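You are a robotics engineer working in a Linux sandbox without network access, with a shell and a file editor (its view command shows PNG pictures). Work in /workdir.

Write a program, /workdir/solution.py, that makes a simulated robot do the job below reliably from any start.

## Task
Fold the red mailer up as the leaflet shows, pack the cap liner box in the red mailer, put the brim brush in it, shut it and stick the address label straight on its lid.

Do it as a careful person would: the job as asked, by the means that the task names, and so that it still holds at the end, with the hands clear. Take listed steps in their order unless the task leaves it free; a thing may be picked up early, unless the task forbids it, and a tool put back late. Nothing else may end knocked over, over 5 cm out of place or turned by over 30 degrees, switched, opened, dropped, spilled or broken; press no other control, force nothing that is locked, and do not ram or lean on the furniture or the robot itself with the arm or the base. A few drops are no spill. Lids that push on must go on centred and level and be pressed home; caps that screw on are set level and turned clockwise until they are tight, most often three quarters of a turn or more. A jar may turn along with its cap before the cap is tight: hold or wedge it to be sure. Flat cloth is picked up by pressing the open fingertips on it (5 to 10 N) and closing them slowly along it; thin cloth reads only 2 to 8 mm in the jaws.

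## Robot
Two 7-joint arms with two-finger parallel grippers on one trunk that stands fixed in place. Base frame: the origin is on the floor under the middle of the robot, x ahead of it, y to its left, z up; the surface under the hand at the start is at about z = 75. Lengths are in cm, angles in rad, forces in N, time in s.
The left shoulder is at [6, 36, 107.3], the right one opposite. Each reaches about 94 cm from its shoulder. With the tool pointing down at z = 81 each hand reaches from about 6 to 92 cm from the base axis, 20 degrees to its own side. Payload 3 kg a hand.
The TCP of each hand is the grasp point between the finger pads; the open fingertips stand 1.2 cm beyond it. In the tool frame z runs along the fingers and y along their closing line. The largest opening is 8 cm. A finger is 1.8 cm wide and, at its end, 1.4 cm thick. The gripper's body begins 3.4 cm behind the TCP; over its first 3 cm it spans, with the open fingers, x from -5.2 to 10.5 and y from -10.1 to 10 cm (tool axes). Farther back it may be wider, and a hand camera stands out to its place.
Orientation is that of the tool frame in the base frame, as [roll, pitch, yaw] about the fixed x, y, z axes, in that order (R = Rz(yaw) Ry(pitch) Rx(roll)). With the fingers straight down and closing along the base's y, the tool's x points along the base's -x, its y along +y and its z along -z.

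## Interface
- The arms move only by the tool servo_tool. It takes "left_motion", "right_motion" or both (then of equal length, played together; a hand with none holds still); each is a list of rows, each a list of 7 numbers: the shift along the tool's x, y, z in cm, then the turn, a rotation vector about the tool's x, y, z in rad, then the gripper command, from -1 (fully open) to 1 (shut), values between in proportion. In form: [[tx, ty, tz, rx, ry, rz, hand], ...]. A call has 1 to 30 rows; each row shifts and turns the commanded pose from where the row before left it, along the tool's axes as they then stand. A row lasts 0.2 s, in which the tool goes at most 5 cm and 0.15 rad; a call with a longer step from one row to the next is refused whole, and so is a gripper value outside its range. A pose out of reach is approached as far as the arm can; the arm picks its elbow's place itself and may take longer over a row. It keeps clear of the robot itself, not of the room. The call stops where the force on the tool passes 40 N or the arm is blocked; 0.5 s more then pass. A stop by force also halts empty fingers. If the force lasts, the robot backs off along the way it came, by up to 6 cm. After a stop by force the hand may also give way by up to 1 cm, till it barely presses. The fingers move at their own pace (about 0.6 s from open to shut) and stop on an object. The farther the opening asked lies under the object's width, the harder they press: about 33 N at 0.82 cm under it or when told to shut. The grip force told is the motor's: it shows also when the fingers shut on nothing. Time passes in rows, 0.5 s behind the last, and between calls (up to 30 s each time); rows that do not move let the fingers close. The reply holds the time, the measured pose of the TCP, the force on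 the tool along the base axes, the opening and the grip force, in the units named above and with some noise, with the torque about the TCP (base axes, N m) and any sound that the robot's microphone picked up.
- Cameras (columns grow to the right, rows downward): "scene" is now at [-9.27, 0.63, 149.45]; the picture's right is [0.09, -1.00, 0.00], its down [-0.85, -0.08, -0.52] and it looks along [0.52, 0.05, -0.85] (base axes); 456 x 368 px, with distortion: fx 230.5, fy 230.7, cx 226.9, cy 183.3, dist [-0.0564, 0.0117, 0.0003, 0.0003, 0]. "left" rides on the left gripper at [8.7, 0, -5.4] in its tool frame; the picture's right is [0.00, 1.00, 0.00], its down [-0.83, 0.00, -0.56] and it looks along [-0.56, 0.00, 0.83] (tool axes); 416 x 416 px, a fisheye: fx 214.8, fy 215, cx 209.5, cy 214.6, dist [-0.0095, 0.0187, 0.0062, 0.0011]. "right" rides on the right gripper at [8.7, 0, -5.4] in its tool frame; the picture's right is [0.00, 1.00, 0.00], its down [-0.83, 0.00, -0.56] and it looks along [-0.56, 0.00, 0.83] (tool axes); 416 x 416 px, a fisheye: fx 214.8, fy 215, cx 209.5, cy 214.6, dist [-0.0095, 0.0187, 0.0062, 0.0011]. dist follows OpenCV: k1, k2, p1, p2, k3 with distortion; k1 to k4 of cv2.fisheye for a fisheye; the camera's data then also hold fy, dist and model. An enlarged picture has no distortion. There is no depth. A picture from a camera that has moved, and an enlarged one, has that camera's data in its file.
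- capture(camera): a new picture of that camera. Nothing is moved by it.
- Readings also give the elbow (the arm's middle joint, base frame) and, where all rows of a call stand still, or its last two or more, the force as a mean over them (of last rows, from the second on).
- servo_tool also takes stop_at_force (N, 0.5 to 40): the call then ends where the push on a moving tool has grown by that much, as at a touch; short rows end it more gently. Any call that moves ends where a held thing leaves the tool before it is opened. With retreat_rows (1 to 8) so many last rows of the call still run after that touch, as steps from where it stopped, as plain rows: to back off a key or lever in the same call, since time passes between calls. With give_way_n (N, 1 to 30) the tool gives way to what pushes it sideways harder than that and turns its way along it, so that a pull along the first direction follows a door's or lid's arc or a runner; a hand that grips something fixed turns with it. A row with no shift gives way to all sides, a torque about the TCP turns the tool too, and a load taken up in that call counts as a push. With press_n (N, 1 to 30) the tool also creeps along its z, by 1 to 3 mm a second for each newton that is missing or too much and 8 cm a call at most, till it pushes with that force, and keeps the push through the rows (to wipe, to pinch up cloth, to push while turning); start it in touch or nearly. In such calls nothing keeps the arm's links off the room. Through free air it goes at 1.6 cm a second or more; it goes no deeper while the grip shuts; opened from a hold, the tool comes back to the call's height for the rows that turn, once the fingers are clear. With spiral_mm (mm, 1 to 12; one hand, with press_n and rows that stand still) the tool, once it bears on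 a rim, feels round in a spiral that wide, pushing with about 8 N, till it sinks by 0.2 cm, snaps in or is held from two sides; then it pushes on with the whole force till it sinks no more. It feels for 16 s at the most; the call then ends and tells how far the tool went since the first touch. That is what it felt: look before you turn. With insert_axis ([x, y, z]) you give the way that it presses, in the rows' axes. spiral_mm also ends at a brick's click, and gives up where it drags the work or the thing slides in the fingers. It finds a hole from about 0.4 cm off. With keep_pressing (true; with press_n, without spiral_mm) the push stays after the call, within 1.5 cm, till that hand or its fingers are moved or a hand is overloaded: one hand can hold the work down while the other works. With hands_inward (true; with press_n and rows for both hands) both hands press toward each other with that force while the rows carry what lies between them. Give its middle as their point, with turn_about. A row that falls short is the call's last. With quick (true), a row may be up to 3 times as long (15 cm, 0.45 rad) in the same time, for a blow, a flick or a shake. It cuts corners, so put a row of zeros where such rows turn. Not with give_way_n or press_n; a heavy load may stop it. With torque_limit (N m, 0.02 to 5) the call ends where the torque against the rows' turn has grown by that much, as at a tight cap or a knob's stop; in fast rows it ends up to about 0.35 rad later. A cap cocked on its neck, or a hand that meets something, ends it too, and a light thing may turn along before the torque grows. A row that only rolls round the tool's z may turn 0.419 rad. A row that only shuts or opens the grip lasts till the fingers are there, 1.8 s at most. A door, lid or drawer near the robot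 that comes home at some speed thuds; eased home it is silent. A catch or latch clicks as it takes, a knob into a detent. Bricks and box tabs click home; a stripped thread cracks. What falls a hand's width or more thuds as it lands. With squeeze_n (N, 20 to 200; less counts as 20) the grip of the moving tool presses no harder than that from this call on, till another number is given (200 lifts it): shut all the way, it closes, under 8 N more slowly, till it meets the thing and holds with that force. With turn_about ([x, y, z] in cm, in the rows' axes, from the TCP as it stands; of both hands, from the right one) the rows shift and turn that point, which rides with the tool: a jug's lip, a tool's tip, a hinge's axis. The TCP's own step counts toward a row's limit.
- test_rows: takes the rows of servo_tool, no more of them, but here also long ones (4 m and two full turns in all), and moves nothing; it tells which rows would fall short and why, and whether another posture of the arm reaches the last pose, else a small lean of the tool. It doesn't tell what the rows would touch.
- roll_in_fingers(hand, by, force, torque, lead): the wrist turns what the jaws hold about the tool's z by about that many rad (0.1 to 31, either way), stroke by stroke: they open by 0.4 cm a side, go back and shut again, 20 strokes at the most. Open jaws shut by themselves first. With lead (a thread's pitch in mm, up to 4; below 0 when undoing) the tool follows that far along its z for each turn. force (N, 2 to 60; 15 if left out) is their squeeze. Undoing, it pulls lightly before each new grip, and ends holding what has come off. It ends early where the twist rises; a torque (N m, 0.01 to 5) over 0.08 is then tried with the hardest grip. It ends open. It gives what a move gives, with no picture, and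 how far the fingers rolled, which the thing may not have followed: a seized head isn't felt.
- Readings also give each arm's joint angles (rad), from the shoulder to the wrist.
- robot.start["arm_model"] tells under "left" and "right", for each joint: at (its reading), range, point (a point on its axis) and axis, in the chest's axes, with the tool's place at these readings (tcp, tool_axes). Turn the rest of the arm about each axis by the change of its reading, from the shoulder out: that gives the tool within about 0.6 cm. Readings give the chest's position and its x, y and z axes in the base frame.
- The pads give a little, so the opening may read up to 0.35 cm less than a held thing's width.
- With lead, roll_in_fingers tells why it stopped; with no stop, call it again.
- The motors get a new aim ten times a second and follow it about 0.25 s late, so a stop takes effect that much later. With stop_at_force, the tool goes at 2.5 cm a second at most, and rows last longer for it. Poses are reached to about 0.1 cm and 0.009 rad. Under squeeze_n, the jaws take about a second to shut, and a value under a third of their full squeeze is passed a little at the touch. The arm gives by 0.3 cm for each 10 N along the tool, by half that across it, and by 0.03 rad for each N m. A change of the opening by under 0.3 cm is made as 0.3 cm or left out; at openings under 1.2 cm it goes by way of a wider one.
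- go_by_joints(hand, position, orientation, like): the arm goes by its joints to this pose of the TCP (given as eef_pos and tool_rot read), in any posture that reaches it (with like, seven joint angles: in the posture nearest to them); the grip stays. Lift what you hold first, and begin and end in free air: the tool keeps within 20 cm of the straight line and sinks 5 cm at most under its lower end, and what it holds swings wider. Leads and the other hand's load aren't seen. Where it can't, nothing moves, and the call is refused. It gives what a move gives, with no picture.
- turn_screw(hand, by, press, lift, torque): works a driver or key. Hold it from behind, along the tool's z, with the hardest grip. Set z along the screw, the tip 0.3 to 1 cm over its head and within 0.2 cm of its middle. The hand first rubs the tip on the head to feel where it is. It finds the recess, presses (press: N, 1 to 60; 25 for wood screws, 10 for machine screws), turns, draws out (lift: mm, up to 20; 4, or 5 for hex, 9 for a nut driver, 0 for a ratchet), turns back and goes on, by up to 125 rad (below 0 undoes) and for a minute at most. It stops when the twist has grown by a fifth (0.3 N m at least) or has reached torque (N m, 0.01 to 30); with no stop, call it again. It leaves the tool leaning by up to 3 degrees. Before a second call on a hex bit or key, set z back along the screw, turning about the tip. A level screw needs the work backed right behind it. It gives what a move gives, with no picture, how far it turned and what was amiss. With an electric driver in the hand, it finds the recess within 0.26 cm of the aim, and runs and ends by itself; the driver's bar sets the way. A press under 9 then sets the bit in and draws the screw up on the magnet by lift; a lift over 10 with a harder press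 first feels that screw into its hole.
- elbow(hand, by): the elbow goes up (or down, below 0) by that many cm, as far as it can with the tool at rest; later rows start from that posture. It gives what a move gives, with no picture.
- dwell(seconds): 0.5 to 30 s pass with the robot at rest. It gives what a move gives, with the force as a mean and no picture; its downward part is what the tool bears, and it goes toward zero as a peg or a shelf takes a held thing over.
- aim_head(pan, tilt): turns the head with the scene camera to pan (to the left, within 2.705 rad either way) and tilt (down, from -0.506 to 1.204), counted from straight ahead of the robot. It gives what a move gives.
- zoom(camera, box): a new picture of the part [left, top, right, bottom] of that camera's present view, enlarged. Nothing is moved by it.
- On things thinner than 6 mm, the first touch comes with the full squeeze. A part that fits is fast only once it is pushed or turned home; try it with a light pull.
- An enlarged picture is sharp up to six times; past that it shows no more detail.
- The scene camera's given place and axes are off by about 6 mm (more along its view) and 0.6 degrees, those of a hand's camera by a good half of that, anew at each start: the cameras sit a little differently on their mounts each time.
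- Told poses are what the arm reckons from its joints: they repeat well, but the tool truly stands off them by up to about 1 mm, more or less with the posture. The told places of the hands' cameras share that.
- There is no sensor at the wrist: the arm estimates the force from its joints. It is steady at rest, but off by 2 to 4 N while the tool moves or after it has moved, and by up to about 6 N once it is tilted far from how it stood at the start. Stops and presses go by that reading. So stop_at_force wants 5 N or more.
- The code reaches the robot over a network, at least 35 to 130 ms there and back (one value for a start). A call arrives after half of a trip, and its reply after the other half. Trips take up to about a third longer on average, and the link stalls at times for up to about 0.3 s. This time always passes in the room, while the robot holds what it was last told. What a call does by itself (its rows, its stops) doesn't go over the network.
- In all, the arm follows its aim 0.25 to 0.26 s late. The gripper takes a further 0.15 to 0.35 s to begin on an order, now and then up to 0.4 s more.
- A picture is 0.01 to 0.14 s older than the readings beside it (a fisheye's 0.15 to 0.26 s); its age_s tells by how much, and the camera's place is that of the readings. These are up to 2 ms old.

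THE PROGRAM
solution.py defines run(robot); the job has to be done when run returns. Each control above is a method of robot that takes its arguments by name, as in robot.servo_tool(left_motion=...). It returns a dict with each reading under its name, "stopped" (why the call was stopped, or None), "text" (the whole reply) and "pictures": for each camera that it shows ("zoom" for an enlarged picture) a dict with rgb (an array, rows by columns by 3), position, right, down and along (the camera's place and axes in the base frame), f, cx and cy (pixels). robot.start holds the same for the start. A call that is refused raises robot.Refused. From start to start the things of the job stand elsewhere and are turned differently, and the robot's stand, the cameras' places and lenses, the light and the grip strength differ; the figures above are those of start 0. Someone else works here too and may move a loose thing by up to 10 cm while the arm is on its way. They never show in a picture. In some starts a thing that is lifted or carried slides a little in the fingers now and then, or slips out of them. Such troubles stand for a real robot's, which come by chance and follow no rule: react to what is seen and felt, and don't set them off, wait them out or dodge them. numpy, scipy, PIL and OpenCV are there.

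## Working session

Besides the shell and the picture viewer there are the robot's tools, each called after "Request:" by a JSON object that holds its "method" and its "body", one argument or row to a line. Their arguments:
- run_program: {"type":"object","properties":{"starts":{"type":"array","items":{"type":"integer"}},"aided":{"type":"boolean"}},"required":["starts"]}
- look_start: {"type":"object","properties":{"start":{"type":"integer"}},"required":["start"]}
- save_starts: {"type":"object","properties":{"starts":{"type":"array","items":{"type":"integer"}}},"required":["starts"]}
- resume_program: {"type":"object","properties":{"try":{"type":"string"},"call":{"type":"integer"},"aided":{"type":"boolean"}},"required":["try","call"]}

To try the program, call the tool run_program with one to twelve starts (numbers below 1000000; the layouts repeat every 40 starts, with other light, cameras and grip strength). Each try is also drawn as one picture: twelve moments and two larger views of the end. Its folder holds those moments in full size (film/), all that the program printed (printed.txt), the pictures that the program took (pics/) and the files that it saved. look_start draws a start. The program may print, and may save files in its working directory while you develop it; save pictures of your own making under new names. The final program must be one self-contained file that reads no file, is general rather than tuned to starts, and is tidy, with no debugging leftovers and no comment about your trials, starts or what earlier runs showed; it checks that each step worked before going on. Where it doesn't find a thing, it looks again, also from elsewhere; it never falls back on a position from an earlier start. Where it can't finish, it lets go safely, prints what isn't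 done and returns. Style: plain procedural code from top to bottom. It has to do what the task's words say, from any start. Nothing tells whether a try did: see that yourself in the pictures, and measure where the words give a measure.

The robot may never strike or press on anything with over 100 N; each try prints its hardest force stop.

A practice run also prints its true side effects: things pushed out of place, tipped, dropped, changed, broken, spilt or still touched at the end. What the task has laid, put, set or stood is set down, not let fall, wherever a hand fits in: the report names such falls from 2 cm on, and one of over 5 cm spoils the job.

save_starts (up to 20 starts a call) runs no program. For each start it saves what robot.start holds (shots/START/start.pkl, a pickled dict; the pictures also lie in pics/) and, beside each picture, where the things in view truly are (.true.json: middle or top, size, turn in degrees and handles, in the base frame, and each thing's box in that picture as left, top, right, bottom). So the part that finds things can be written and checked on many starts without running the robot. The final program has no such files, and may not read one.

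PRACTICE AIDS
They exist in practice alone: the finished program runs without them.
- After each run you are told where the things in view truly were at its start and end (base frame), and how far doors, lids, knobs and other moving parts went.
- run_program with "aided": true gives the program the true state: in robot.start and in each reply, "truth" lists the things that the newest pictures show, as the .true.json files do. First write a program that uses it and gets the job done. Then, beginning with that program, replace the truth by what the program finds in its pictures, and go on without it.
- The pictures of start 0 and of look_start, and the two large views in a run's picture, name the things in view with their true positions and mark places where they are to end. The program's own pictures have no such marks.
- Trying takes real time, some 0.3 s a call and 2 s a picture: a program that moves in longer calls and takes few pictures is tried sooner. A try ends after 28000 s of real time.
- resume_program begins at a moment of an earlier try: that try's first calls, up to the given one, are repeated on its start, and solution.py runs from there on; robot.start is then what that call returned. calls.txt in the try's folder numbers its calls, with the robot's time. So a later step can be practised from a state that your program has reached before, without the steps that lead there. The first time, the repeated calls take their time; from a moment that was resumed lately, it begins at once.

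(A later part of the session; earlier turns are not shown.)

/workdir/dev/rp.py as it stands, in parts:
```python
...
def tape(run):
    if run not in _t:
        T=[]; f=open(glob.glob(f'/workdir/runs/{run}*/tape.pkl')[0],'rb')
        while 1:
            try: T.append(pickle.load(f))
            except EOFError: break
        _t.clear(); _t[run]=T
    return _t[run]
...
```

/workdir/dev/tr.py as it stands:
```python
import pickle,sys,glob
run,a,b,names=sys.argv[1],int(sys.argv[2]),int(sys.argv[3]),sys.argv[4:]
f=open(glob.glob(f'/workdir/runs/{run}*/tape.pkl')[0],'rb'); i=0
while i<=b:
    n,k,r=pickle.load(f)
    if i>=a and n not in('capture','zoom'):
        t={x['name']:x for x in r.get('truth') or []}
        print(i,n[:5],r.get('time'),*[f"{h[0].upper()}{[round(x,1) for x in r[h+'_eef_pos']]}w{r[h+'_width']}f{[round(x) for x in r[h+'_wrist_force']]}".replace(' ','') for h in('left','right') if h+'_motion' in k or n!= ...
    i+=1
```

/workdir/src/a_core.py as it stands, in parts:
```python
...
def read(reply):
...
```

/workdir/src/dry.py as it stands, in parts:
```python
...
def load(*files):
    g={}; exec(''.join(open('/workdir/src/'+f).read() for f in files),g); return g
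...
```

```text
truly, parts that move: red mailer right front ear turns from 90 (shut) to 0 (open) degrees: -0 at the start, -14.9 to 151.7 on the way, 89.4 at the end; red mailer front wall turns from 90 (shut) to 0 (open) degrees: 0 at the start, 0 to 143.6 on the way, 89.2 at the end; red mailer right outer wall turns from 90 (shut) to 0 (open) degrees: -0 at the start, -0.8 to 90.4 on the way, 89.6 at the end; red mailer right wall top turns from 90 (shut) to 0 (open) degrees: -0 at the start, -0.3 to 98.8 on the way, 94.8 at the end; red mailer left front ear turns from 90 (shut) to 0 (open) degrees: -0 at the start, -14.9 to 149.1 on the way, 89.4 at the end; red mailer right inner wall turns from 90 (shut) to 0 (open) degrees: -0 at the start, -0 to 110.1 on the way, 84.5 at the end; red mailer right back ear turns from 90 (shut) to 0 (open) degrees: 0 at the start, -41.3 to 144.7 on the way, 89.4 at the end; red mailer left outer wall turns from 90 (shut) to 0 (open) degrees: -0 at the start, -0 to 90.4 on the way, 89.5 at the end
Setback in trying to put the brim brush in: the brush has slipped out.
The mailer is folded, packed, shut and labelled.

start 55: the program ran to its end; ended at 704 s after 423 calls; force stops 0; side effects: none; picture: runs/086_start55/film.png
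truly, at the start (base frame, cm): red mailer middle [62.4, 25.9, 75.1], turned -73.0 degrees; cap liner box middle [66.6, -7.6, 76.6], turned -80.0 degrees; red mailer inside top [62.7, 26.0, 75.3], turned -73.0 degrees; brim brush middle [59.2, -9.0, 76.7], turned -80.0 degrees; address label middle [77.4, -5.6, 83.3], turned -80.0 degrees; red mailer left front ear middle [51.9, 33.3, 75.1], turned to -0.0 degrees (shut 90.0, open 0.0); red mailer front wall middle [54.8, 23.6, 75.1], turned to 0.0 degrees (shut 90.0, open 0.0); red mailer left outer wall middle [59.0, 36.8, 75.1], turned to -0.0 degrees (shut 90.0, open 0.0); red mailer left wall top middle [58.0, 40.0, 75.1], turned to -0.0 degrees (shut 90.0, open 0.0); red mailer left inner wall middle [57.1, 43.2, 75.1], turned to -0.0 degrees (shut 90.0, open 0.0); parcel board middle [72.0, -6.6, 75.4], turned -80.0 degrees; red mailer left back ear middle [66.8, 37.9, 75.1], turned to 0.0 degrees (shut 90.0, open 0.0); red mailer right front ear middle [57.9, 13.9, 75.1], turned to -0.0 degrees (shut 90.0, open 0.0); red mailer back wall middle [70.0, 28.2, 75.1], turned to -0.0 degrees (shut 90.0, open 0.0); label feeder middle [81.4, -4.8, 79.5], turned -80.0 degrees; red mailer right outer wall middle [65.7, 15.0, 75.1], turned to -0.0 degrees (shut 90.0, open 0.0)
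truly, at the end (base frame, cm): red mailer middle [57.1, 26.8, 75.1], turned -88.0 degrees; address label middle [57.3, 24.1, 81.2], turned -87.0 degrees; red mailer left wall top middle [56.8, 34.8, 81.3], turned to 90.1 degrees (shut 90.0, open 0.0); red mailer right wall top middle [57.5, 18.8, 81.2], turned to 94.7 degrees (shut 90.0, open 0.0); red mailer left outer wall middle [56.8, 35.1, 78.2], turned to 89.5 degrees (shut 90.0, open 0.0); red mailer right outer wall middle [57.5, 18.4, 78.2], turned to 89.6 degrees (shut 90.0, open 0.0); red mailer left inner wall middle [56.8, 34.4, 78.3], turned to 89.2 degrees (shut 90.0, open 0.0); red mailer right lid wing middle [57.6, 19.7, 78.8], turned to 92.1 degrees (shut 90.0, open 0.0); red mailer right inner wall middle [57.5, 19.2, 78.2], turned to 84.6 degrees (shut 90.0, open 0.0); red mailer lid middle [57.2, 26.8, 81.0], turned to 91.5 degrees (shut 90.0, open 0.0); red mailer front wall middle [52.2, 26.6, 78.2], turned to 89.2 degrees (shut 90.0, open 0.0); red mailer tuck flap middle [52.5, 26.6, 78.1], turned to 88.1 degrees (shut 90.0, open 0.0); red mailer back wall middle [62.0, 27.0, 78.2], turned to 91.2 degrees (shut 90.0, open 0.0); parcel board middle [71.9, -6.6, 75.4], turned -80.0 degrees; label feeder middle [81.3, -4.9, 79.5], turned -80.0 degrees; box lid middle [86.3, 60.8, 85.0], turned -88.0 degrees
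truly, parts that move: red mailer left front ear turns from 90 (shut) to 0 (open) degrees: -0 at the start, -21.8 to 153.1 on the way, 89.4 at the end; red mailer front wall turns from 90 (shut) to 0 (open) degrees: 0 at the start, 0 to 146.1 on the way, 89.2 at the end; red mailer left outer wall turns from 90 (shut) to 0 (open) degrees: -0 at the start, -0.4 to 90.4 on the way, 89.5 at the end; red mailer left wall top turns from 90 (shut) to 0 (open) degrees: -0 at the start, -0 to 96.6 on the way, 90.1 at the end; red mailer left inner wall turns from 90 (shut) to 0 (open) degrees: -0 at the start, -0 to 111.5 on the way, 89.2 at the end; red mailer left back ear turns from 90 (shut) to 0 (open) degrees: 0 at the start, -39.3 to 147.4 on the way, 89.4 at the end; red mailer right front ear turns from 90 (shut) to 0 (open) degrees: -0 at the start, -21.8 to 152.6 on the way, 89.4 at the end; red mailer back wall turns from 90 (shut) to 0 (open) degrees: -0 at the start, -1.2 to 151.9 on the way, 91.2 at the end
The mailer is folded, packed, shut and labelled.

start 47: the program ran to its end; ended at 717 s after 461 calls; force stops 1, the hardest at 40 N; side effects: none; picture: runs/086_start47/film.png
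truly, at the start (base frame, cm): red mailer middle [67.1, 25.5, 75.1], turned 54.0 degrees; cap liner box middle [67.4, -8.7, 76.6], turned -82.0 degrees; red mailer inside top [66.7, 25.7, 75.3], turned 54.0 degrees; brim brush middle [60.0, -9.7, 76.7], turned -82.0 degrees; address label middle [78.3, -7.2, 83.3], turned -82.0 degrees; parcel board middle [72.8, -7.9, 75.4], turned -82.0 degrees; red mailer lid middle [54.3, 34.8, 75.1], turned to -0.0 degrees (shut 90.0, open 0.0); red mailer back wall middle [60.6, 30.2, 75.1], turned to -0.0 degrees (shut 90.0, open 0.0); red mailer left lid wing middle [48.8, 27.1, 75.1], turned to 0.0 degrees (shut 90.0, open 0.0); red mailer right lid wing middle [59.9, 42.4, 75.1], turned to 0.0 degrees (shut 90.0, open 0.0); red mailer left back ear middle [54.8, 21.9, 75.1], turned to 0.0 degrees (shut 90.0, open 0.0); red mailer tuck flap middle [48.3, 39.1, 75.1], turned to -0.0 degrees (shut 90.0, open 0.0); label feeder middle [82.4, -6.6, 79.5], turned -82.0 degrees; red mailer right back ear middle [66.7, 38.3, 75.1], turned to 0.0 degrees (shut 90.0, open 0.0); red mailer left outer wall middle [60.3, 16.3, 75.1], turned to -0.0 degrees (shut 90.0, open 0.0); red mailer right outer wall middle [73.8, 34.7, 75.1], turned to -0.0 degrees (shut 90.0, open 0.0)
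truly, at the end (base frame, cm): address label middle [57.1, 22.7, 81.2], turned -88.0 degrees; red mailer left wall top middle [56.6, 33.4, 81.3], turned to 84.5 degrees (shut 90.0, open 0.0); red mailer right wall top middle [57.1, 17.4, 81.2], turned to 94.7 degrees (shut 90.0, open 0.0); red mailer left outer wall middle [56.6, 33.8, 78.2], turned to 89.6 degrees (shut 90.0, open 0.0); red mailer right outer wall middle [57.1, 17.1, 78.2], turned to 89.6 degrees (shut 90.0, open 0.0); red mailer right lid wing middle [57.2, 18.3, 78.8], turned to 92.0 degrees (shut 90.0, open 0.0); red mailer left inner wall middle [56.7, 33.1, 78.3], turned to 94.8 degrees (shut 90.0, open 0.0); red mailer right inner wall middle [57.1, 17.8, 78.2], turned to 84.6 degrees (shut 90.0, open 0.0); red mailer lid middle [56.9, 25.4, 81.0], turned to 91.5 degrees (shut 90.0, open 0.0); red mailer front wall middle [51.9, 25.3, 78.2], turned to 89.2 degrees (shut 90.0, open 0.0); red mailer tuck flap middle [52.2, 25.3, 78.1], turned to 88.1 degrees (shut 90.0, open 0.0); red mailer back wall middle [61.7, 25.5, 78.2], turned to 91.3 degrees (shut 90.0, open 0.0); parcel board middle [73.0, -7.9, 75.4], turned -82.0 degrees; label feeder middle [82.5, -6.6, 79.5], turned -82.0 degrees; box lid middle [86.3, 60.8, 85.0], turned -88.0 degrees; baseball cap middle [87.2, 61.4, 79.9], its own corners [[72.3, 67.9, 76.5], [73.3, 53.0, 76.3], [94.3, 53.8, 76.5], [100.0, 70.7, 81.2]], 68% lying open
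truly, parts that move: red mailer lid turns from 90 (shut) to 0 (open) degrees: -0 at the start, -76.3 to 91.5 on the way, 91.5 at the end; red mailer back wall turns from 90 (shut) to 0 (open) degrees: -0 at the start, -1 to 152 on the way, 91.3 at the end; red mailer left lid wing turns from 90 (shut) to 0 (open) degrees: 0 at the start, -1 to 157.5 on the way, 91.3 at the end; red mailer right lid wing turns from 90 (shut) to 0 (open) degrees: 0 at the start, 0 to 158.7 on the way, 92 at the end; red mailer left back ear turns from 90 (shut) to 0 (open) degrees: 0 at the start, -39.7 to 147.5 on the way, 89.4 at the end; red mailer tuck flap turns from 90 (shut) to 0 (open) degrees: -0 at the start, -1.4 to 116.7 on the way, 88.1 at the end; red mailer right back ear turns from 90 (shut) to 0 (open) degrees: 0 at the start, -39.7 to 144.5 on the way, 89.4 at the end; red mailer left outer wall turns from 90 (shut) to 0 (open) degrees: -0 at the start, -1.2 to 90.4 on the way, 89.6 at the end
The mailer is folded, packed, shut and labelled.

start 58: the program ran to its end; ended at 738 s after 457 calls; force stops 0; side effects: none; picture: runs/086_start58/film.png
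truly, at the start (base frame, cm): red mailer middle [52.1, 23.6, 75.1], turned -127.0 degrees; cap liner box middle [48.6, -10.2, 76.6], turned -87.0 degrees; red mailer inside top [52.4, 23.4, 75.3], turned -127.0 degrees; brim brush middle [41.1, -10.6, 76.7], turned -87.0 degrees; address label middle [59.7, -9.7, 83.3], turned -87.0 degrees; label feeder middle [63.7, -9.6, 79.5], turned -87.0 degrees; red mailer left front ear middle [51.9, 36.4, 75.1], turned to -0.0 degrees (shut 90.0, open 0.0); red mailer front wall middle [45.7, 28.4, 75.1], turned to 0.0 degrees (shut 90.0, open 0.0); parcel board middle [54.1, -10.0, 75.4], turned -87.0 degrees; red mailer left outer wall middle [58.9, 32.8, 75.1], turned to -0.0 degrees (shut 90.0, open 0.0); red mailer left wall top middle [60.9, 35.5, 75.1], turned to -0.0 degrees (shut 90.0, open 0.0); red mailer left inner wall middle [62.9, 38.1, 75.1], turned to -0.0 degrees (shut 90.0, open 0.0); red mailer right front ear middle [39.8, 20.2, 75.1], turned to -0.0 degrees (shut 90.0, open 0.0); red mailer left back ear middle [64.4, 27.1, 75.1], turned to 0.0 degrees (shut 90.0, open 0.0); red mailer back wall middle [58.4, 18.9, 75.1], turned to -0.0 degrees (shut 90.0, open 0.0); cap brush middle [65.9, -32.8, 76.6], turned -62.0 degrees
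truly, at the end (base frame, cm): address label middle [50.8, 21.3, 81.2], turned -88.0 degrees; red mailer left wall top middle [50.4, 32.0, 81.3], turned to 90.4 degrees (shut 90.0, open 0.0); red mailer right wall top middle [50.8, 16.0, 81.2], turned to 94.7 degrees (shut 90.0, open 0.0); red mailer right front ear middle [48.0, 15.9, 78.1], turned to 89.4 degrees (shut 90.0, open 0.0); red mailer left outer wall middle [50.4, 32.3, 78.2], turned to 89.5 degrees (shut 90.0, open 0.0); red mailer right outer wall middle [50.8, 15.6, 78.2], turned to 89.6 degrees (shut 90.0, open 0.0); red mailer right lid wing middle [50.9, 16.9, 78.8], turned to 91.4 degrees (shut 90.0, open 0.0); red mailer left inner wall middle [50.4, 31.6, 78.3], turned to 89.0 degrees (shut 90.0, open 0.0); red mailer right inner wall middle [50.8, 16.4, 78.2], turned to 84.6 degrees (shut 90.0, open 0.0); red mailer lid middle [50.6, 24.0, 81.0], turned to 91.5 degrees (shut 90.0, open 0.0); red mailer front wall middle [45.7, 23.9, 78.2], turned to 89.2 degrees (shut 90.0, open 0.0); red mailer tuck flap middle [46.0, 23.9, 78.1], turned to 88.1 degrees (shut 90.0, open 0.0); parcel board middle [54.3, -10.0, 75.4], turned -87.0 degrees; red mailer back wall middle [55.4, 24.1, 78.2], turned to 91.2 degrees (shut 90.0, open 0.0); label feeder middle [63.8, -9.5, 79.5], turned -87.0 degrees; box lid middle [71.5, 60.9, 85.0], turned -88.0 degrees
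truly, parts that move: red mailer left front ear turns from 90 (shut) to 0 (open) degrees: -0 at the start, -24.4 to 150.2 on the way, 89.4 at the end; red mailer front wall turns from 90 (shut) to 0 (open) degrees: 0 at the start, 0 to 147.1 on the way, 89.2 at the end; red mailer left outer wall turns from 90 (shut) to 0 (open) degrees: -0 at the start, -0.7 to 90.4 on the way, 89.5 at the end; red mailer left wall top turns from 90 (shut) to 0 (open) degrees: -0 at the start, -0 to 97.5 on the way, 90.4 at the end; red mailer left inner wall turns from 90 (shut) to 0 (open) degrees: -0 at the start, -0 to 109.2 on the way, 89 at the end; red mailer right front ear turns from 90 (shut) to 0 (open) degrees: -0 at the start, -24.4 to 153.2 on the way, 89.4 at the end; red mailer left back ear turns from 90 (shut) to 0 (open) degrees: 0 at the start, -48.9 to 149.1 on the way, 89.4 at the end; red mailer back wall turns from 90 (shut) to 0 (open) degrees: -0 at the start, -0 to 154.6 on the way, 91.2 at the end
The mailer is folded, packed, shut and labelled.

start 40: the program ran to its end; ended at 811 s after 490 calls; force stops 1, the hardest at 40 N; side effects: none; picture: runs/086_start40/film.png
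truly, at the start (base frame, cm): red mailer middle [61.0, 16.4, 75.1], turned -125.0 degrees; cap liner box middle [55.3, -15.3, 76.6], turned -86.0 degrees; red mailer inside top [61.3, 16.2, 75.3], turned -125.0 degrees; brim brush middle [47.8, -15.8, 76.7], turned -86.0 degrees; address label middle [66.3, -14.6, 83.3], turned -86.0 degrees; label feeder middle [70.3, -14.3, 79.5], turned -86.0 degrees; parcel board middle [60.8, -14.9, 75.4], turned -86.0 degrees; cap brush middle [70.9, -37.8, 76.6], turned -62.0 degrees; red mailer right front ear middle [48.9, 12.5, 75.1], turned to -0.0 degrees (shut 90.0, open 0.0); red mailer front wall middle [54.5, 20.9, 75.1], turned to 0.0 degrees (shut 90.0, open 0.0); red mailer right lid wing middle [68.6, -0.3, 75.1], turned to 0.0 degrees (shut 90.0, open 0.0); red mailer right inner wall middle [50.8, 1.5, 75.1], turned to -0.0 degrees (shut 90.0, open 0.0); red mailer right back ear middle [61.7, 3.6, 75.1], turned to 0.0 degrees (shut 90.0, open 0.0); red mailer right outer wall middle [54.6, 7.0, 75.1], turned to -0.0 degrees (shut 90.0, open 0.0); red mailer right wall top middle [52.6, 4.2, 75.1], turned to -0.0 degrees (shut 90.0, open 0.0); red mailer left front ear middle [60.3, 29.2, 75.1], turned to -0.0 degrees (shut 90.0, open 0.0)
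truly, at the end (base frame, cm): address label middle [51.0, 16.9, 81.2], turned -90.0 degrees; red mailer right wall top middle [50.9, 11.4, 81.2], turned to 94.7 degrees (shut 90.0, open 0.0); red mailer left wall top middle [51.1, 27.5, 81.3], turned to 90.1 degrees (shut 90.0, open 0.0); red mailer right front ear middle [48.1, 11.5, 78.1], turned to 89.4 degrees (shut 90.0, open 0.0); red mailer right outer wall middle [50.9, 11.1, 78.2], turned to 89.6 degrees (shut 90.0, open 0.0); red mailer left outer wall middle [51.1, 27.8, 78.2], turned to 89.5 degrees (shut 90.0, open 0.0); red mailer right lid wing middle [51.1, 12.3, 78.8], turned to 91.4 degrees (shut 90.0, open 0.0); red mailer right inner wall middle [50.9, 11.8, 78.2], turned to 84.6 degrees (shut 90.0, open 0.0); red mailer left inner wall middle [51.0, 27.1, 78.3], turned to 89.2 degrees (shut 90.0, open 0.0); red mailer lid middle [51.0, 19.4, 81.0], turned to 91.5 degrees (shut 90.0, open 0.0); red mailer front wall middle [46.0, 19.5, 78.2], turned to 89.3 degrees (shut 90.0, open 0.0); red mailer tuck flap middle [46.3, 19.5, 78.1], turned to 88.1 degrees (shut 90.0, open 0.0); red mailer back wall middle [55.8, 19.4, 78.2], turned to 91.1 degrees (shut 90.0, open 0.0); parcel board middle [60.8, -14.9, 75.4], turned -86.0 degrees; label feeder middle [70.4, -14.3, 79.5], turned -86.0 degrees; box lid middle [76.3, 55.8, 85.0], turned -88.0 degrees
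truly, parts that move: red mailer right front ear turns from 90 (shut) to 0 (open) degrees: -0 at the start, -22.8 to 150.7 on the way, 89.4 at the end; red mailer front wall turns from 90 (shut) to 0 (open) degrees: 0 at the start, 0 to 146.5 on the way, 89.3 at the end; red mailer right lid wing turns from 90 (shut) to 0 (open) degrees: 0 at the start, 0 to 157.2 on the way, 91.4 at the end; red mailer right inner wall turns from 90 (shut) to 0 (open) degrees: -0 at the start, -0 to 110.2 on the way, 84.6 at the end; red mailer right back ear turns from 90 (shut) to 0 (open) degrees: 0 at the start, -43 to 145.9 on the way, 89.4 at the end; red mailer right outer wall turns from 90 (shut) to 0 (open) degrees: -0 at the start, -0.7 to 90.4 on the way, 89.6 at the end; red mailer right wall top turns from 90 (shut) to 0 (open) degrees: -0 at the start, -0.2 to 98.3 on the way, 94.7 at the end; red mailer left front ear turns from 90 (shut) to 0 (open) degrees: -0 at the start, -22.8 to 150 on the way, 89.4 at the end
Setback in trying to pack the cap liner box: the liner is not in the fingers.
The mailer is folded, packed, shut and labelled.

start 50: the program ran to its end; ended at 676 s after 422 calls; force stops 0; side effects: none; picture: runs/086_start50/film.png
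truly, at the start (base frame, cm): red mailer middle [56.0, 16.1, 75.1], turned -65.0 degrees; cap liner box middle [63.4, -18.9, 76.6], turned -85.0 degrees; red mailer inside top [56.4, 16.3, 75.3], turned -65.0 degrees; brim brush middle [55.9, -19.6, 76.7], turned -85.0 degrees; address label middle [74.4, -17.8, 83.3], turned -85.0 degrees; red mailer back wall middle [63.2, 19.5, 75.1], turned to -0.0 degrees (shut 90.0, open 0.0); red mailer left back ear middle [58.8, 28.6, 75.1], turned to 0.0 degrees (shut 90.0, open 0.0); red mailer lid middle [70.3, 22.7, 75.1], turned to -0.0 degrees (shut 90.0, open 0.0); red mailer left lid wing middle [66.3, 31.3, 75.1], turned to 0.0 degrees (shut 90.0, open 0.0); red mailer left outer wall middle [51.2, 26.5, 75.1], turned to -0.0 degrees (shut 90.0, open 0.0); red mailer left wall top middle [49.8, 29.6, 75.1], turned to -0.0 degrees (shut 90.0, open 0.0); red mailer right back ear middle [67.3, 10.2, 75.1], turned to 0.0 degrees (shut 90.0, open 0.0); red mailer left inner wall middle [48.4, 32.6, 75.1], turned to -0.0 degrees (shut 90.0, open 0.0); red mailer right lid wing middle [74.2, 14.2, 75.1], turned to 0.0 degrees (shut 90.0, open 0.0); red mailer tuck flap middle [77.0, 25.8, 75.1], turned to -0.0 degrees (shut 90.0, open 0.0); red mailer front wall middle [48.8, 12.8, 75.1], turned to 0.0 degrees (shut 90.0, open 0.0)
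truly, at the end (base frame, cm): address label middle [52.6, 12.6, 81.2], turned -91.0 degrees; red mailer right wall top middle [52.4, 7.2, 81.2], turned to 94.7 degrees (shut 90.0, open 0.0); red mailer left wall top middle [52.5, 23.3, 81.3], turned to 89.9 degrees (shut 90.0, open 0.0); red mailer right front ear middle [49.6, 7.2, 78.1], turned to 89.4 degrees (shut 90.0, open 0.0); red mailer right outer wall middle [52.4, 6.9, 78.2], turned to 89.6 degrees (shut 90.0, open 0.0); red mailer right lid wing middle [52.6, 8.1, 78.8], turned to 91.9 degrees (shut 90.0, open 0.0); red mailer left outer wall middle [52.5, 23.6, 78.2], turned to 89.5 degrees (shut 90.0, open 0.0); red mailer right inner wall middle [52.4, 7.6, 78.2], turned to 84.6 degrees (shut 90.0, open 0.0); red mailer left inner wall middle [52.5, 22.9, 78.3], turned to 89.4 degrees (shut 90.0, open 0.0); red mailer lid middle [52.5, 15.2, 81.0], turned to 91.5 degrees (shut 90.0, open 0.0); red mailer front wall middle [47.5, 15.3, 78.2], turned to 89.2 degrees (shut 90.0, open 0.0); red mailer tuck flap middle [47.8, 15.3, 78.1], turned to 88.1 degrees (shut 90.0, open 0.0); red mailer back wall middle [57.3, 15.2, 78.2], turned to 91.3 degrees (shut 90.0, open 0.0); parcel board middle [68.8, -18.3, 75.4], turned -85.0 degrees; label feeder middle [78.3, -17.4, 79.5], turned -85.0 degrees; box lid middle [81.3, 55.8, 85.0], turned -88.0 degrees
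truly, parts that move: red mailer back wall turns from 90 (shut) to 0 (open) degrees: -0 at the start, -0 to 152.2 on the way, 91.3 at the end; red mailer left back ear turns from 90 (shut) to 0 (open) degrees: 0 at the start, -40.3 to 146.7 on the way, 89.4 at the end; red mailer lid turns from 90 (shut) to 0 (open) degrees: -0 at the start, -75.8 to 91.5 on the way, 91.5 at the end; red mailer left lid wing turns from 90 (shut) to 0 (open) degrees: 0 at the start, -0.1 to 156.4 on the way, 90.7 at the end; red mailer left outer wall turns from 90 (shut) to 0 (open) degrees: -0 at the start, -1 to 90.4 on the way, 89.5 at the end; red mailer left wall top turns from 90 (shut) to 0 (open) degrees: -0 at the start, -0 to 95.6 on the way, 89.9 at the end; red mailer right back ear turns from 90 (shut) to 0 (open) degrees: 0 at the start, -40.3 to 145.5 on the way, 89.4 at the end; red mailer left inner wall turns from 90 (shut) to 0 (open) degrees: -0 at the start, -0 to 109.7 on the way, 89.4 at the end
The mailer is folded, packed, shut and labelled.

start 67: the program ran to its end; ended at 694 s after 443 calls; force stops 1, the hardest at 40 N; side effects: none; picture: runs/086_start67/film.png
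truly, at the start (base frame, cm): red mailer middle [57.8, 26.4, 75.1], turned -100.0 degrees; cap liner box middle [56.2, -4.7, 76.6], turned -83.0 degrees; red mailer inside top [58.2, 26.4, 75.3], turned -100.0 degrees; brim brush middle [48.7, -5.6, 76.7], turned -83.0 degrees; address label middle [67.1, -3.3, 83.3], turned -83.0 degrees; red mailer front wall middle [50.0, 27.8, 75.1], turned to 0.0 degrees (shut 90.0, open 0.0); red mailer left front ear middle [51.9, 37.8, 75.1], turned to -0.0 degrees (shut 90.0, open 0.0); red mailer right inner wall middle [54.7, 8.6, 75.1], turned to -0.0 degrees (shut 90.0, open 0.0); parcel board middle [61.6, -4.0, 75.4], turned -83.0 degrees; red mailer right front ear middle [48.4, 17.8, 75.1], turned to -0.0 degrees (shut 90.0, open 0.0); red mailer right wall top middle [55.3, 11.9, 75.1], turned to -0.0 degrees (shut 90.0, open 0.0); red mailer left outer wall middle [59.8, 37.7, 75.1], turned to -0.0 degrees (shut 90.0, open 0.0); red mailer left wall top middle [60.4, 41.0, 75.1], turned to -0.0 degrees (shut 90.0, open 0.0); red mailer right outer wall middle [55.8, 15.2, 75.1], turned to -0.0 degrees (shut 90.0, open 0.0); label feeder middle [71.2, -2.8, 79.5], turned -83.0 degrees; red mailer left inner wall middle [60.9, 44.2, 75.1], turned to -0.0 degrees (shut 90.0, open 0.0)
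truly, at the end (base frame, cm): address label middle [51.1, 27.1, 81.2], turned -90.0 degrees; red mailer left wall top middle [50.9, 37.9, 81.3], turned to 89.6 degrees (shut 90.0, open 0.0); red mailer right wall top middle [51.0, 21.8, 81.2], turned to 94.7 degrees (shut 90.0, open 0.0); red mailer left outer wall middle [50.9, 38.2, 78.2], turned to 89.5 degrees (shut 90.0, open 0.0); red mailer left inner wall middle [50.9, 37.5, 78.3], turned to 89.7 degrees (shut 90.0, open 0.0); red mailer right outer wall middle [51.0, 21.5, 78.2], turned to 89.6 degrees (shut 90.0, open 0.0); red mailer right lid wing middle [51.1, 22.7, 78.8], turned to 91.4 degrees (shut 90.0, open 0.0); red mailer right inner wall middle [51.0, 22.2, 78.2], turned to 84.6 degrees (shut 90.0, open 0.0); red mailer lid middle [51.0, 29.8, 81.0], turned to 91.5 degrees (shut 90.0, open 0.0); red mailer front wall middle [46.0, 29.8, 78.2], turned to 89.2 degrees (shut 90.0, open 0.0); red mailer tuck flap middle [46.3, 29.8, 78.1], turned to 88.1 degrees (shut 90.0, open 0.0); red mailer back wall middle [55.8, 29.9, 78.2], turned to 91.2 degrees (shut 90.0, open 0.0); parcel board middle [61.7, -3.9, 75.4], turned -83.0 degrees; label feeder middle [71.3, -2.8, 79.5], turned -83.0 degrees; box lid middle [76.3, 65.8, 85.0], turned -88.0 degrees; baseball cap middle [77.2, 66.4, 79.9], its own corners [[62.3, 72.9, 76.5], [63.3, 58.0, 76.3], [84.3, 58.8, 76.5], [90.0, 75.7, 81.2]], 68% lying open
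truly, parts that move: red mailer front wall turns from 90 (shut) to 0 (open) degrees: 0 at the start, 0 to 142.7 on the way, 89.2 at the end; red mailer left front ear turns from 90 (shut) to 0 (open) degrees: -0 at the start, -12.8 to 153.7 on the way, 89.4 at the end; red mailer right inner wall turns from 90 (shut) to 0 (open) degrees: -0 at the start, -0 to 110.2 on the way, 84.6 at the end; red mailer right front ear turns from 90 (shut) to 0 (open) degrees: -0 at the start, -12.8 to 152.4 on the way, 89.4 at the end; red mailer right wall top turns from 90 (shut) to 0 (open) degrees: -0 at the start, -0.2 to 98.9 on the way, 94.7 at the end; red mailer left outer wall turns from 90 (shut) to 0 (open) degrees: -0 at the start, -0 to 90.4 on the way, 89.5 at the end; red mailer left wall top turns from 90 (shut) to 0 (open) degrees: -0 at the start, -0 to 98 on the way, 89.6 at the end; red mailer right outer wall turns from 90 (shut) to 0 (open) degrees: -0 at the start, -0.6 to 90.4 on the way, 89.6 at the end
The mailer is folded, packed, shut and labelled.
```

```bash
cd /workdir; ./sm 086 5 | cut -c1-230
```

```text
== 086_start40 490 811.1 s  looks<.8: #245 q0.74 
  STOP 145 stopped in row 6 (left hand): the force on the tool passed its limit at 40 N (the readings are from after the 
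SETBACK #337 the liner is not in the fingers pick:1484 < pack:1531 < <lambda>:1680 < carry_out:1698
  la.83 li.86 br.85 li.77 li.83 li.81 br.85 li.66 li.59 Pli0.83 0.19 br.86 br.87 br.83 Pbr0.69 0.65   found #448 label q-0.01 la.86 la.82 la.19 la.41  press:3
liner [0.80,0.60,2.00] -2.0 brush [-0.10,0.50,3.80] -1.0 label [2.50,0.00,6.20] 0.0 F=89 B=91 lid=92 tuck=88 Lw=91 Lf=89 Lb=89 
== 086_start47 461 716.7 s  looks<.8: 
  STOP 63 stopped in row 11 (left hand): the force on the tool passed its limit at 40 N (the readings are from after the
  la.83 li.86 br.86 li.76 li.78 Pli0.86 0.16 br.87 br.87 br.83 Pbr0.79 0.74 la.00 la.84 la.80 la.24 la.52  press:3
liner [-0.78,0.63,2.00] 1.0 brush [-0.19,0.31,3.80] 0.0 label [2.71,0.11,6.20] 0.0 F=89 B=91 lid=92 tuck=88 Lw=91 Lf=89 Lb=89 
== 086_start50 422 676.2 s  looks<.8: 
  la.84 li.85 br.87 li.76 li.80 Pli0.86 0.16 br.88 br.88 br.85 Pbr0.74 0.67   found #380 label q-0.04 la.88 la.82 la.23 la.49  press:3
liner [-0.70,0.70,2.00] 0.0 brush [0.00,0.40,3.80] -1.0 label [2.60,0.20,6.20] -1.0 F=89 B=91 lid=92 tuck=88 Lw=91 Lf=89 Lb=89 
== 086_start55 423 704.1 s  looks<.8: 
  la.81 li.85 br.85 li.77 li.78 Pli0.84 0.16 br.86 br.87 br.82 Pbr0.71 0.73   found #381 label q-0.02 la.83 la.79 la.25 la.44  press:3
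liner [-0.69,0.42,2.00] 2.0 brush [-0.09,0.20,3.80] 0.0 label [2.71,0.11,6.20] 1.0 F=89 B=91 lid=92 tuck=88 Lw=91 Lf=89 Lb=89 
== 086_start58 457 738.0 s  looks<.8: 
  la.85 li.85 br.86 li.76 li.79 Pli0.85 0.16 br.85 br.87 br.83 Pbr0.72 0.69   found #415 label q-0.01 la.86 la.85 la.23 la.48  press:3
liner [-0.79,0.61,2.00] 3.0 brush [-0.19,0.30,3.80] 1.0 label [2.70,0.15,6.20] 1.0 F=89 B=91 lid=92 tuck=88 Lw=92 Lf=89 Lb=89 
== 086_start67 443 694.3 s  looks<.8: 
  STOP 147 stopped in row 6 (left hand): the force on the tool passed its limit at 40 N (the readings are from after the 
  la.84 li.86 br.86 li.77 li.84 Pli0.83 0.16 br.87 br.86 br.83 Pbr0.73 0.7 la.00 la.86 la.81 la.26 la.58  press:3
liner [-0.50,0.50,2.00] 1.0 brush [-0.30,0.20,3.80] 0.0 label [2.70,0.20,6.20] 0.0 F=89 B=91 lid=92 tuck=88 Lw=92 Lf=89 Lb=89 
== 086_start69 440 692.0 s  looks<.8: 
  la.82 li.86 br.87 li.79 li.80 Pli0.86 0.15 br.87 br.86 br.84 Pbr0.76 0.68 la.04 la.84 la.81 la.25 la.50  press:3
liner [-0.59,0.71,2.00] 2.0 brush [-0.29,0.41,3.80] -0.0 label [2.60,-0.05,6.20] 1.0 F=89 B=91 lid=92 tuck=88 Lw=91 Lf=89 Lb=89 
== 086_start70 459 703.5 s  looks<.8: #263 q0.75 
  la.82 li.86 br.87 li.58 li.53 Pli0.81 0.17 br.88 br.88 br.84 Pbr0.68 0.79 la.01 la.86 la.82 la.21 la.50  press:3
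liner [0.42,0.49,2.00] -1.0 brush [0.01,0.30,3.80] 0.0 label [2.71,0.21,6.20] 1.0 F=89 B=91 lid=92 tuck=88 Lw=91 Lf=89 Lb=89 
== 086_start72 451 698.1 s  looks<.8: #257 q0.75 
  STOP 157 stopped in row 6 (left hand): the force on the tool passed its limit at 40 N (the readings are from after the 
  la.79 li.80 br.87 li.57 li.54 Pli0.83 0.11 br.88 br.88 br.85 Pbr0.66 0.73   found #409 label q-0.02 la.86 la.82 la.26 la.46  press:3
liner [0.70,0.70,2.00] -1.0 brush [0.00,0.30,3.80] 1.0 label [2.70,0.30,6.25] 1.0 F=89 B=91 lid=92 tuck=88 Lw=90 Lf=89 Lb=89 
== 086_start75 494 788.3 s  looks<.8: 
  STOP 106 stopped in row 7 (left hand): the force on the tool passed its limit at 40 N (the readings are from after the 
  STOP 129 stopped in row 6 (left hand): the force on the tool passed its limit at 40 N (the readings are from after the 
SETBACK #375 the brush has slipped out check_load:143 < move:197 < go:205 < place:1494
  la.85 li.86 br.87 li.77 li.78 Pli0.86 0.13 br.87 br.86 br.82 br.87 br.85 br.82 Pbr0.74 0.71   found #452 label q-0.00 la.88 la.82 la.21 la.47  press:3
liner [-0.30,0.60,2.00] 1.0 brush [0.00,0.50,3.80] 0.0 label [2.80,-0.00,6.20] 1.0 F=89 B=91 lid=92 tuck=88 Lw=91 Lf=89 Lb=89 
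== 086_start82 443 707.2 s  looks<.8: #245 q0.76 
  la.84 li.86 br.87 li.76 li.77 Pli0.86 0.15 br.87 br.87 br.83 Pbr0.77 0.68 la.02 la.85 la.80 la.25 la.52  press:3
liner [-0.49,0.61,2.00] 1.0 brush [-0.09,0.50,3.80] -0.0 label [2.60,0.15,6.20] -0.0 F=89 B=91 lid=92 tuck=88 Lw=90 Lf=89 Lb=89 
== 086_start91 596 932.0 s  looks<.8: #210 q0.78 #286 q0.76 #293 q0.78 
  STOP 223 stopped in row 9 (left hand): the force on the tool passed its limit at 40 N (the readings are from after the 
  STOP 234 stopped in row 7 (left hand): the force on the tool passed its limit at 49 N (the readings are from after the 
  STOP 246 stopped in row 5 (left hand): the force on the tool passed its limit at 40 N (the readings are from after the 
SETBACK #263 the left wall has not clicked latch_side:1234 < erect_left:1295 < carry_out:1698
  STOP 309 stopped in row 7 (left hand): the force on the tool passed its limit at 49 N (the readings are from after the 
  la.83 li.81 br.86 li.75 li.81 Pli0.87 0.12 br.86 br.87 br.82 Pbr0.72 0.67   found #554 label q-0.02 la.85 la.79 la.22 la.46  press:8
liner [-0.30,0.60,2.00] 0.0 brush [0.30,0.40,3.80] 0.0 label [2.60,0.10,6.20] 0.0 F=89 B=91 lid=92 tuck=88 Lw=91 Lf=89 Lb=89 
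15:25:14
```

```bash
cd /workdir; cat > dev/st.py <<'E'
"""context of force stops"""
import pickle,sys,glob,numpy as np,re
for p in sorted(glob.glob(f'/workdir/runs/{sys.argv[1]}*/tape.pkl')):
    f=open(p,'rb'); i=-1; prev=None; L=open(p.replace('tape.pkl','log.txt')).read().split('\n')
    while 1:
        try: n,k,r=pickle.load(f)
        except Exception: break
        i+=1
        if r.get('stopped') and 'passed its limit' in r['stopped']:
            h='left' if 'left hand' in r['stopped'] else 'right'
            m=[t for t in r['truth'] if t['name']=='red mailer'] or [M]; m=m[0]; a=np.radians(m['yaw']); R=np.array([[np.cos(a),np.sin(a),0],[-np.sin(a),np.cos(a),0],[0,0,1]])
            j=[x for x,l in enumerate(L) if f'STOP {i} ' in l][0]
            print(p.split('/')[-2][4:],i,h[0],r['stopped'][11:17],'/',len(k[h+'_motion']),(R@(np.array(r[h+'_eef_pos'])-m['centre'])).round(1),'w',r[h+'_width'],'f',(R@r[h+'_wrist_force']).round(0),'q',np.round(r[h+'_joint angles'],1).tolist(),'| after',L[j-1].strip()[:22])
        for t in r.get('truth') or []:
            if t['name']=='red mailer': M=t
E
python dev/st.py 086; python dev/st.py 085_start76
```

```text
start40 145 l row 6  / 6 [-6.1 -4.9  5.1] w 0.28 f [ 2.  1. -2.] q [0.7, 0.3, -0.6, 2.6, 1.2, 0.5, -2.5] | after look #141 q0.93 e[0.1,
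start47 63 l row 11 / 25 [-13.5   7.3   1.1] w 0.99 f [1. 0. 1.] q [-0.3, 0.4, 0.2, 2.5, -0.4, 0.2, -0.3] | after look #61 q0.98 e[0.1,-
start67 147 l row 6  / 6 [-6.1 -4.9  5.2] w 0.27 f [-1. -2.  0.] q [0.3, 0.3, -0.5, 2.6, 0.9, 0.6, -2.6] | after look #143 q0.94 e[0.0,
start72 157 l row 6  / 6 [-6.  -4.9  5.2] w 0.29 f [-1.  0.  2.] q [2.2, -0.4, -2.2, 2.7, -0.1, 0.1, -1.5] | after look #153 q0.96 e[0.0,
start75 106 l row 7  / 7 [-6.  -4.9  5.2] w 0.29 f [ 0. -1.  2.] q [2.3, -0.4, -2.3, 2.7, 0.3, 0.2, -1.9] | after look #105 q0.96 e[0.1,
start75 129 l row 6  / 6 [-6.  -4.9  5.1] w 0.29 f [0. 0. 2.] q [2.2, -0.4, -2.2, 2.7, 0.2, 0.2, -1.8] | after look #125 q0.92 e[0.1,
start91 223 l row 9  / 9 [-4.6 10.9 22.1] w 7.99 f [0. 0. 0.] q [0.1, 0.3, -0.0, 1.9, 0.3, 0.9, -1.7] | after look #222 q0.89 e[0.2,
start91 234 l row 7  / 7 [-7.1 -0.8  6.6] w 3.38 f [-4.  0.  6.] q [0.2, 0.3, -0.1, 2.4, 0.2, 0.4, -0.1] | after look #230 q0.88 e[0.2,
start91 246 l row 5  / 5 [-7.8 -1.1  3. ] w 1.55 f [ 1. -0.  0.] q [0.3, 0.4, -0.2, 2.4, 0.1, 0.3, 0.0] | after [press] #245 L[-8.0,-1
start91 309 l row 7  / 7 [-9.4 -1.   6.2] w 4.21 f [-3.  0.  2.] q [0.3, 0.4, -0.2, 2.4, 0.1, 0.4, 0.0] | after look #305 q0.80 e[0.2,
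start91 310 l row 4  / 4 [-9.7 -0.7  6.3] w 2.81 f [-7.  2.  6.] q [0.3, 0.4, -0.2, 2.4, 0.1, 0.4, 0.0] | after STOP 309 stopped in ro
start91 356 l row 7  / 7 [-6.8 -0.9  6.4] w 5.08 f [-1. -0.  1.] q [0.3, 0.4, -0.1, 2.4, 0.2, 0.4, -0.1] | after look #352 q0.85 e[0.2,
start76 56 r row 8  / 8 [ 5.3 -7.3  4.4] w 0.26 f [0. 2. 0.] q [0.7, 0.6, 0.1, 2.0, -1.4, 0.3, 0.2] | after [swung] #51 L[-10.1,16
```

```bash
cd /workdir; sed -n '/== roll the left wall over its ears 0/,/== roll the right/p' runs/086_start91/log.txt | cut -c1-165 | sed 's/stopped in //; s/the force on the tool passed its limit//; s/the commanded pose.*//; s/(the readings.*//' | head -48
```

```text
== roll the left wall over its ears 0 231.5
  look #142 q0.89 e[0.2,-0.1]-0 
[grab] #145 R[5.5,-4.9,4.3] f[-1,-1,3] w0.29 d[-0.07,0.03]0.0 F=90 
  look #149 q0.97 e[0.1,-0.1]0 
[carried] #150 R[5.5,-5.0,4.3] f[-2,-1,4] w0.29 d[-0.11,-0.20]0.0 
  look #155 q0.94 e[0.2,-0.1]-0 Rf=86(-8) 
[ears] #163 L[-18.5,1.8,5.4] f[-1,-1,1] w7.96 d[-0.08,-0.15]0.4 Lf=85 Lb=84 
  look #168 q0.94 e[0.1,-0.1]-0 Rf=86(-9) 
[raised] #173 L[-9.3,-1.2,11.1] f[-3,1,1] w5.69 d[-0.09,-0.14]0.5 B=73 Lf=87 Lo=65 Lt=8 Li=7 
  look #181 q0.95 e[0.1,-0.1]-0 B=86 tuck=9 Lo=29 Lt=1 Li=1 Rf=86(-10) 
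[cage] #185 L[-7.3,-1.2,3.3] f[-2,-2,2] w2.54 d[-0.08,-0.12]0.2 Lf=90 Lb=91 Lo=90 Lt=95 Li=56 
  STOP 186 row 4 (left hand): the held thing left the tool; 
  STOP 187 row 1 (left hand): the held thing left the tool; 
SETBACK #187 row 1 (left hand): the held thing left the tool; 
[state] #187 L[-7.7,-1.2,2.5] f[1,-0,1] w2.11 R[5.3,-5.1,4.2] f[-3,-0,-1] w0.29 d[-0.28,-0.22]0.2 Lt=91 Li=72 
  look #200 q0.85 e[0.1,0.0]-0 F=86 tuck=1 Lf=85 Lb=84 Lo=50 Lt=52(+34) Li=38(+46) Rf=86(-9) 
  look #205 q0.89 e[0.2,-0.1]-0 Lt=52(+33) Li=38(+45) 
== roll the left wall over its ears 1 347.3
  look #210 q0.78 e[0.2,-0.1]-0 Lt=52(+33) Li=38(+44) 
[grab] #213 R[5.5,-4.8,4.2] f[-1,-1,3] w0.29 d[0.05,0.13]0.3 F=90 
  look #217 q0.81 e[0.1,0.0]-1 Lt=52(+34) Li=38(+45) Rf=86(-9) 
[carried] #217 R[5.6,-5.0,4.2] f[-2,-1,3] w0.29 d[0.04,-0.10]0.7 
  look #222 q0.89 e[0.2,0.0]-1 Lt=52(+34) Li=38(+46) Rf=86(-10) 
  STOP 223 row 9 (left hand):  at 40 N 
  look #230 q0.88 e[0.2,0.0]0 tuck=10 Lt=52(+33) Li=38(+44) Rf=86(-12) 
  STOP 234 row 7 (left hand):  at 49 N 
[cage] #235 L[-7.3,-1.2,3.1] f[-4,2,4] w2.54 d[-0.07,-0.10]-0.1 Lf=90 Lb=90 Lo=90 Lt=56 Li=100 Ro=17 
[press] #240 L[-8.0,-1.1,2.0] f[-2,-3,20] w1.24 d[-0.07,-0.10]0.9 Lt=70 Li=107 
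[press] #245 L[-8.0,-1.2,2.0] f[-2,-4,19] w1.24 d[-0.07,-0.10]0.9 
  STOP 246 row 5 (left hand):  at 40 N 
[press] #251 L[-8.0,-1.1,2.0] f[-1,-2,15] w1.26 d[-0.07,-0.10]-0.1 
[press] #256 L[-8.0,-1.1,2.0] f[-3,-2,15] w1.24 d[-0.07,-0.10]-0.1 
[press] #261 L[-8.0,-1.1,2.0] f[-2,-2,14] w1.24 d[-0.07,-0.10]0.9 
SETBACK #263 the left wall has not clicked latch_side:1234 < erect_left:1295 < carry_out:1698
[state] #263 L[-7.9,-1.2,9.0] f[-1,-0,0] w3.47 R[5.4,-5.0,4.2] f[-2,-3,-0] w0.29 d[-0.17,-0.10]0.9 Lf=86 Lb=84 Lo=51 Lt=31 Li=70 
  look #276 q0.84 e[0.1,-0.0]-1 F=86 tuck=1 Lt=31(+55) Rf=86(-10) 
  look #281 q0.86 e[0.2,-0.1]-1 Lt=31(+53) Rf=86(-9) 
== roll the left wall over its ears 2 472.2
  look #286 q0.76 e[0.1,-0.1]-1 Lt=31(+54) Li=70(+18) Rf=86(-9) 
[grab] #289 R[5.4,-4.9,4.2] f[-2,-3,2] w0.29 d[-0.09,-0.03]-0.2 F=90 B=84 lid=-0 
  look #293 q0.78 e[0.2,0.0]-0 Lt=31(+55) Li=70(+21) Rf=86(-10) 
[carried] #293 R[5.5,-5.0,4.2] f[-1,-3,2] w0.29 d[0.01,-0.16]0.0 
  look #298 q0.81 e[0.1,-0.0]-0 Lt=31(+54) Li=70(+17) Rf=86(-12) 
  look #305 q0.80 e[0.2,-0.0]-0 tuck=8 Lt=31(+54) Li=70(+20) Rf=86(-13) 
  STOP 309 row 7 (left hand):  at 49 N 
  STOP 310 row 4 (left hand):  at 49 N 
SETBACK #310 row 4 (left hand):  at 49 N 
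[state] #310 L[-8.7,-0.4,5.3] f[-7,2,6] w2.81 R[6.5,-4.8,4.3] f[3,-2,0] w0.29 d[1.09,0.16]-0.8 B=86 Lo=48 Lt=123 Li=-27 
```

```bash
cd /workdir; grep -A9 "== pack the cap liner box 0" runs/086_start40/log.txt | cut -c1-130; python dev/tr.py 086_start40 328 337 "cap liner box" | cut -c1-150;  python dev/tr.py 086_start75 368 377 "brim brush" | cut -c1-150; grep -B1 -A2 "STOP 63" runs/086_start47/log.txt | cut -c1-100; python dev/tr.py 086_start47 62 65 "red mailer" | cut -c1-150
```

```text
== pack the cap liner box 0 541.5
   match liner True (10.5, 4.5, 1.7) 0.86 True
  found #327 liner q0.86 [-0.07,-0.12,0.00]-0.5
   match brush True (9, 3.2, 1.8) 0.85 True
  found #327 brush q0.85 [-0.22,-0.12,0.00]-0.5
plan liner [(-0.87, 'left'), (-1.15, 'right')]
  found #332 liner q0.77 [-0.03,0.08,0.00]-2.0
  found #335 liner q0.83 [-0.23,0.40,0.00]5.5
[gripped] #337 L[30.9,3.9,2.7] f[2,-2,8] w0.0 d[0.08,-0.04]0.7 
SETBACK #337 the liner is not in the fingers pick:1484 < pack:1531 < <lambda>:1680 < carry_out:1698
328 servo 553.9 R[44.0,-49.6,104.3]w8.0f[0,-1,-1] [55.3,-15.3,76.6]y-86.0t0
329 servo 558.3 L[52.0,-6.9,89.4]w6.45f[1,1,0] [55.3,-15.3,76.6]y-86.0t0
330 servo 559.2 L[52.0,-6.9,89.4]w6.45f[1,1,-1] [55.3,-15.3,76.6]y-86.0t0
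331 dwell 560.3 L[52.0,-6.9,89.4]w6.45f[1,1,-1] R[44.0,-49.6,104.3]w8.0f[2,0,-1] [55.3,-15.3,76.6]y-86.0t0
333 servo 563.3 L[53.5,-9.7,82.1]w6.45f[0,-1,-1] [55.3,-15.3,76.6]y-86.0t0
334 dwell 564.4 L[53.5,-9.7,82.0]w6.45f[0,-1,-1] R[44.0,-49.6,104.3]w8.0f[1,-1,-1] [55.3,-15.3,76.6]y-86.0t0
336 servo 567.8 L[54.2,-11.0,78.4]w6.45f[0,1,0] [55.3,-15.3,76.6]y-86.0t0
337 servo 572.6 L[54.2,-11.2,78.8]w0.0f[-2,-2,8] [56.9,-15.5,76.6]y-89.0t0
369 servo 598.7 L[50.2,-16.0,81.4]w5.17f[0,0,1] [50.2,-15.9,76.7]y-89.0t0
370 dwell 599.8 L[50.2,-16.0,81.3]w5.17f[0,0,0] R[48.9,-50.4,104.1]w7.97f[4,0,-3] [50.2,-15.9,76.7]y-89.0t0
372 servo 602.3 L[50.2,-15.9,77.3]w5.17f[-1,1,1] [50.2,-15.9,76.7]y-89.0t0
373 servo 605.0 L[50.3,-15.9,77.3]w3.14f[-1,1,1] [50.3,-15.9,76.7]y-90.0t0
374 servo 606.3 L[50.3,-16.0,84.6]w2.53f[0,0,1] [50.5,-15.8,76.7]y-96.0t0
375 dwell 607.8 L[50.3,-15.9,84.6]w0.0f[-1,-1,0] R[48.9,-50.3,104.1]w7.97f[4,0,-2] [50.5,-15.8,76.7]y-96.0t0
376 servo 609.0 R[48.9,-50.3,104.1]w7.97f[4,0,-2] [50.5,-15.8,76.7]y-96.0t0
377 servo 610.5 R[48.9,-50.3,111.2]w7.97f[0,-1,-4] [50.5,-15.8,76.7]y-96.0t0
  look #61 q0.98 e[0.1,-0.0]0 
  STOP 63 stopped in row 11 (left hand): the force on the tool passed its limit at 40 N (the reading
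  look #69 q0.98 e[0.1,-0.1]0 
[at 3.4 0.8 -90] #69 d[-0.08,-0.13]-0.3 
62 servo 64.0 L[45.2,26.5,76.3]w0.0f[0,-1,1] R[69.1,7.1,76.3]w0.0f[0,-2,3] [57.0,16.9,75.2]y-13.0t0
63 servo 66.6 L[50.7,32.9,76.3]w0.99f[1,0,1] R[63.7,5.1,76.3]w0.0f[-1,-2,1] [57.1,19.0,75.2]y-37.0t0
64 servo 70.5 L[64.9,37.2,76.2]w0.0f[2,1,1] R[50.1,10.1,76.3]w0.0f[0,-1,0] [57.3,23.7,75.2]y-90.0t0
65 servo 72.0 L[64.9,37.2,92.3]w0.0f[0,1,0] R[50.0,10.0,92.3]w0.0f[0,-2,0] [57.3,23.7,75.2]y-90.0t0
```

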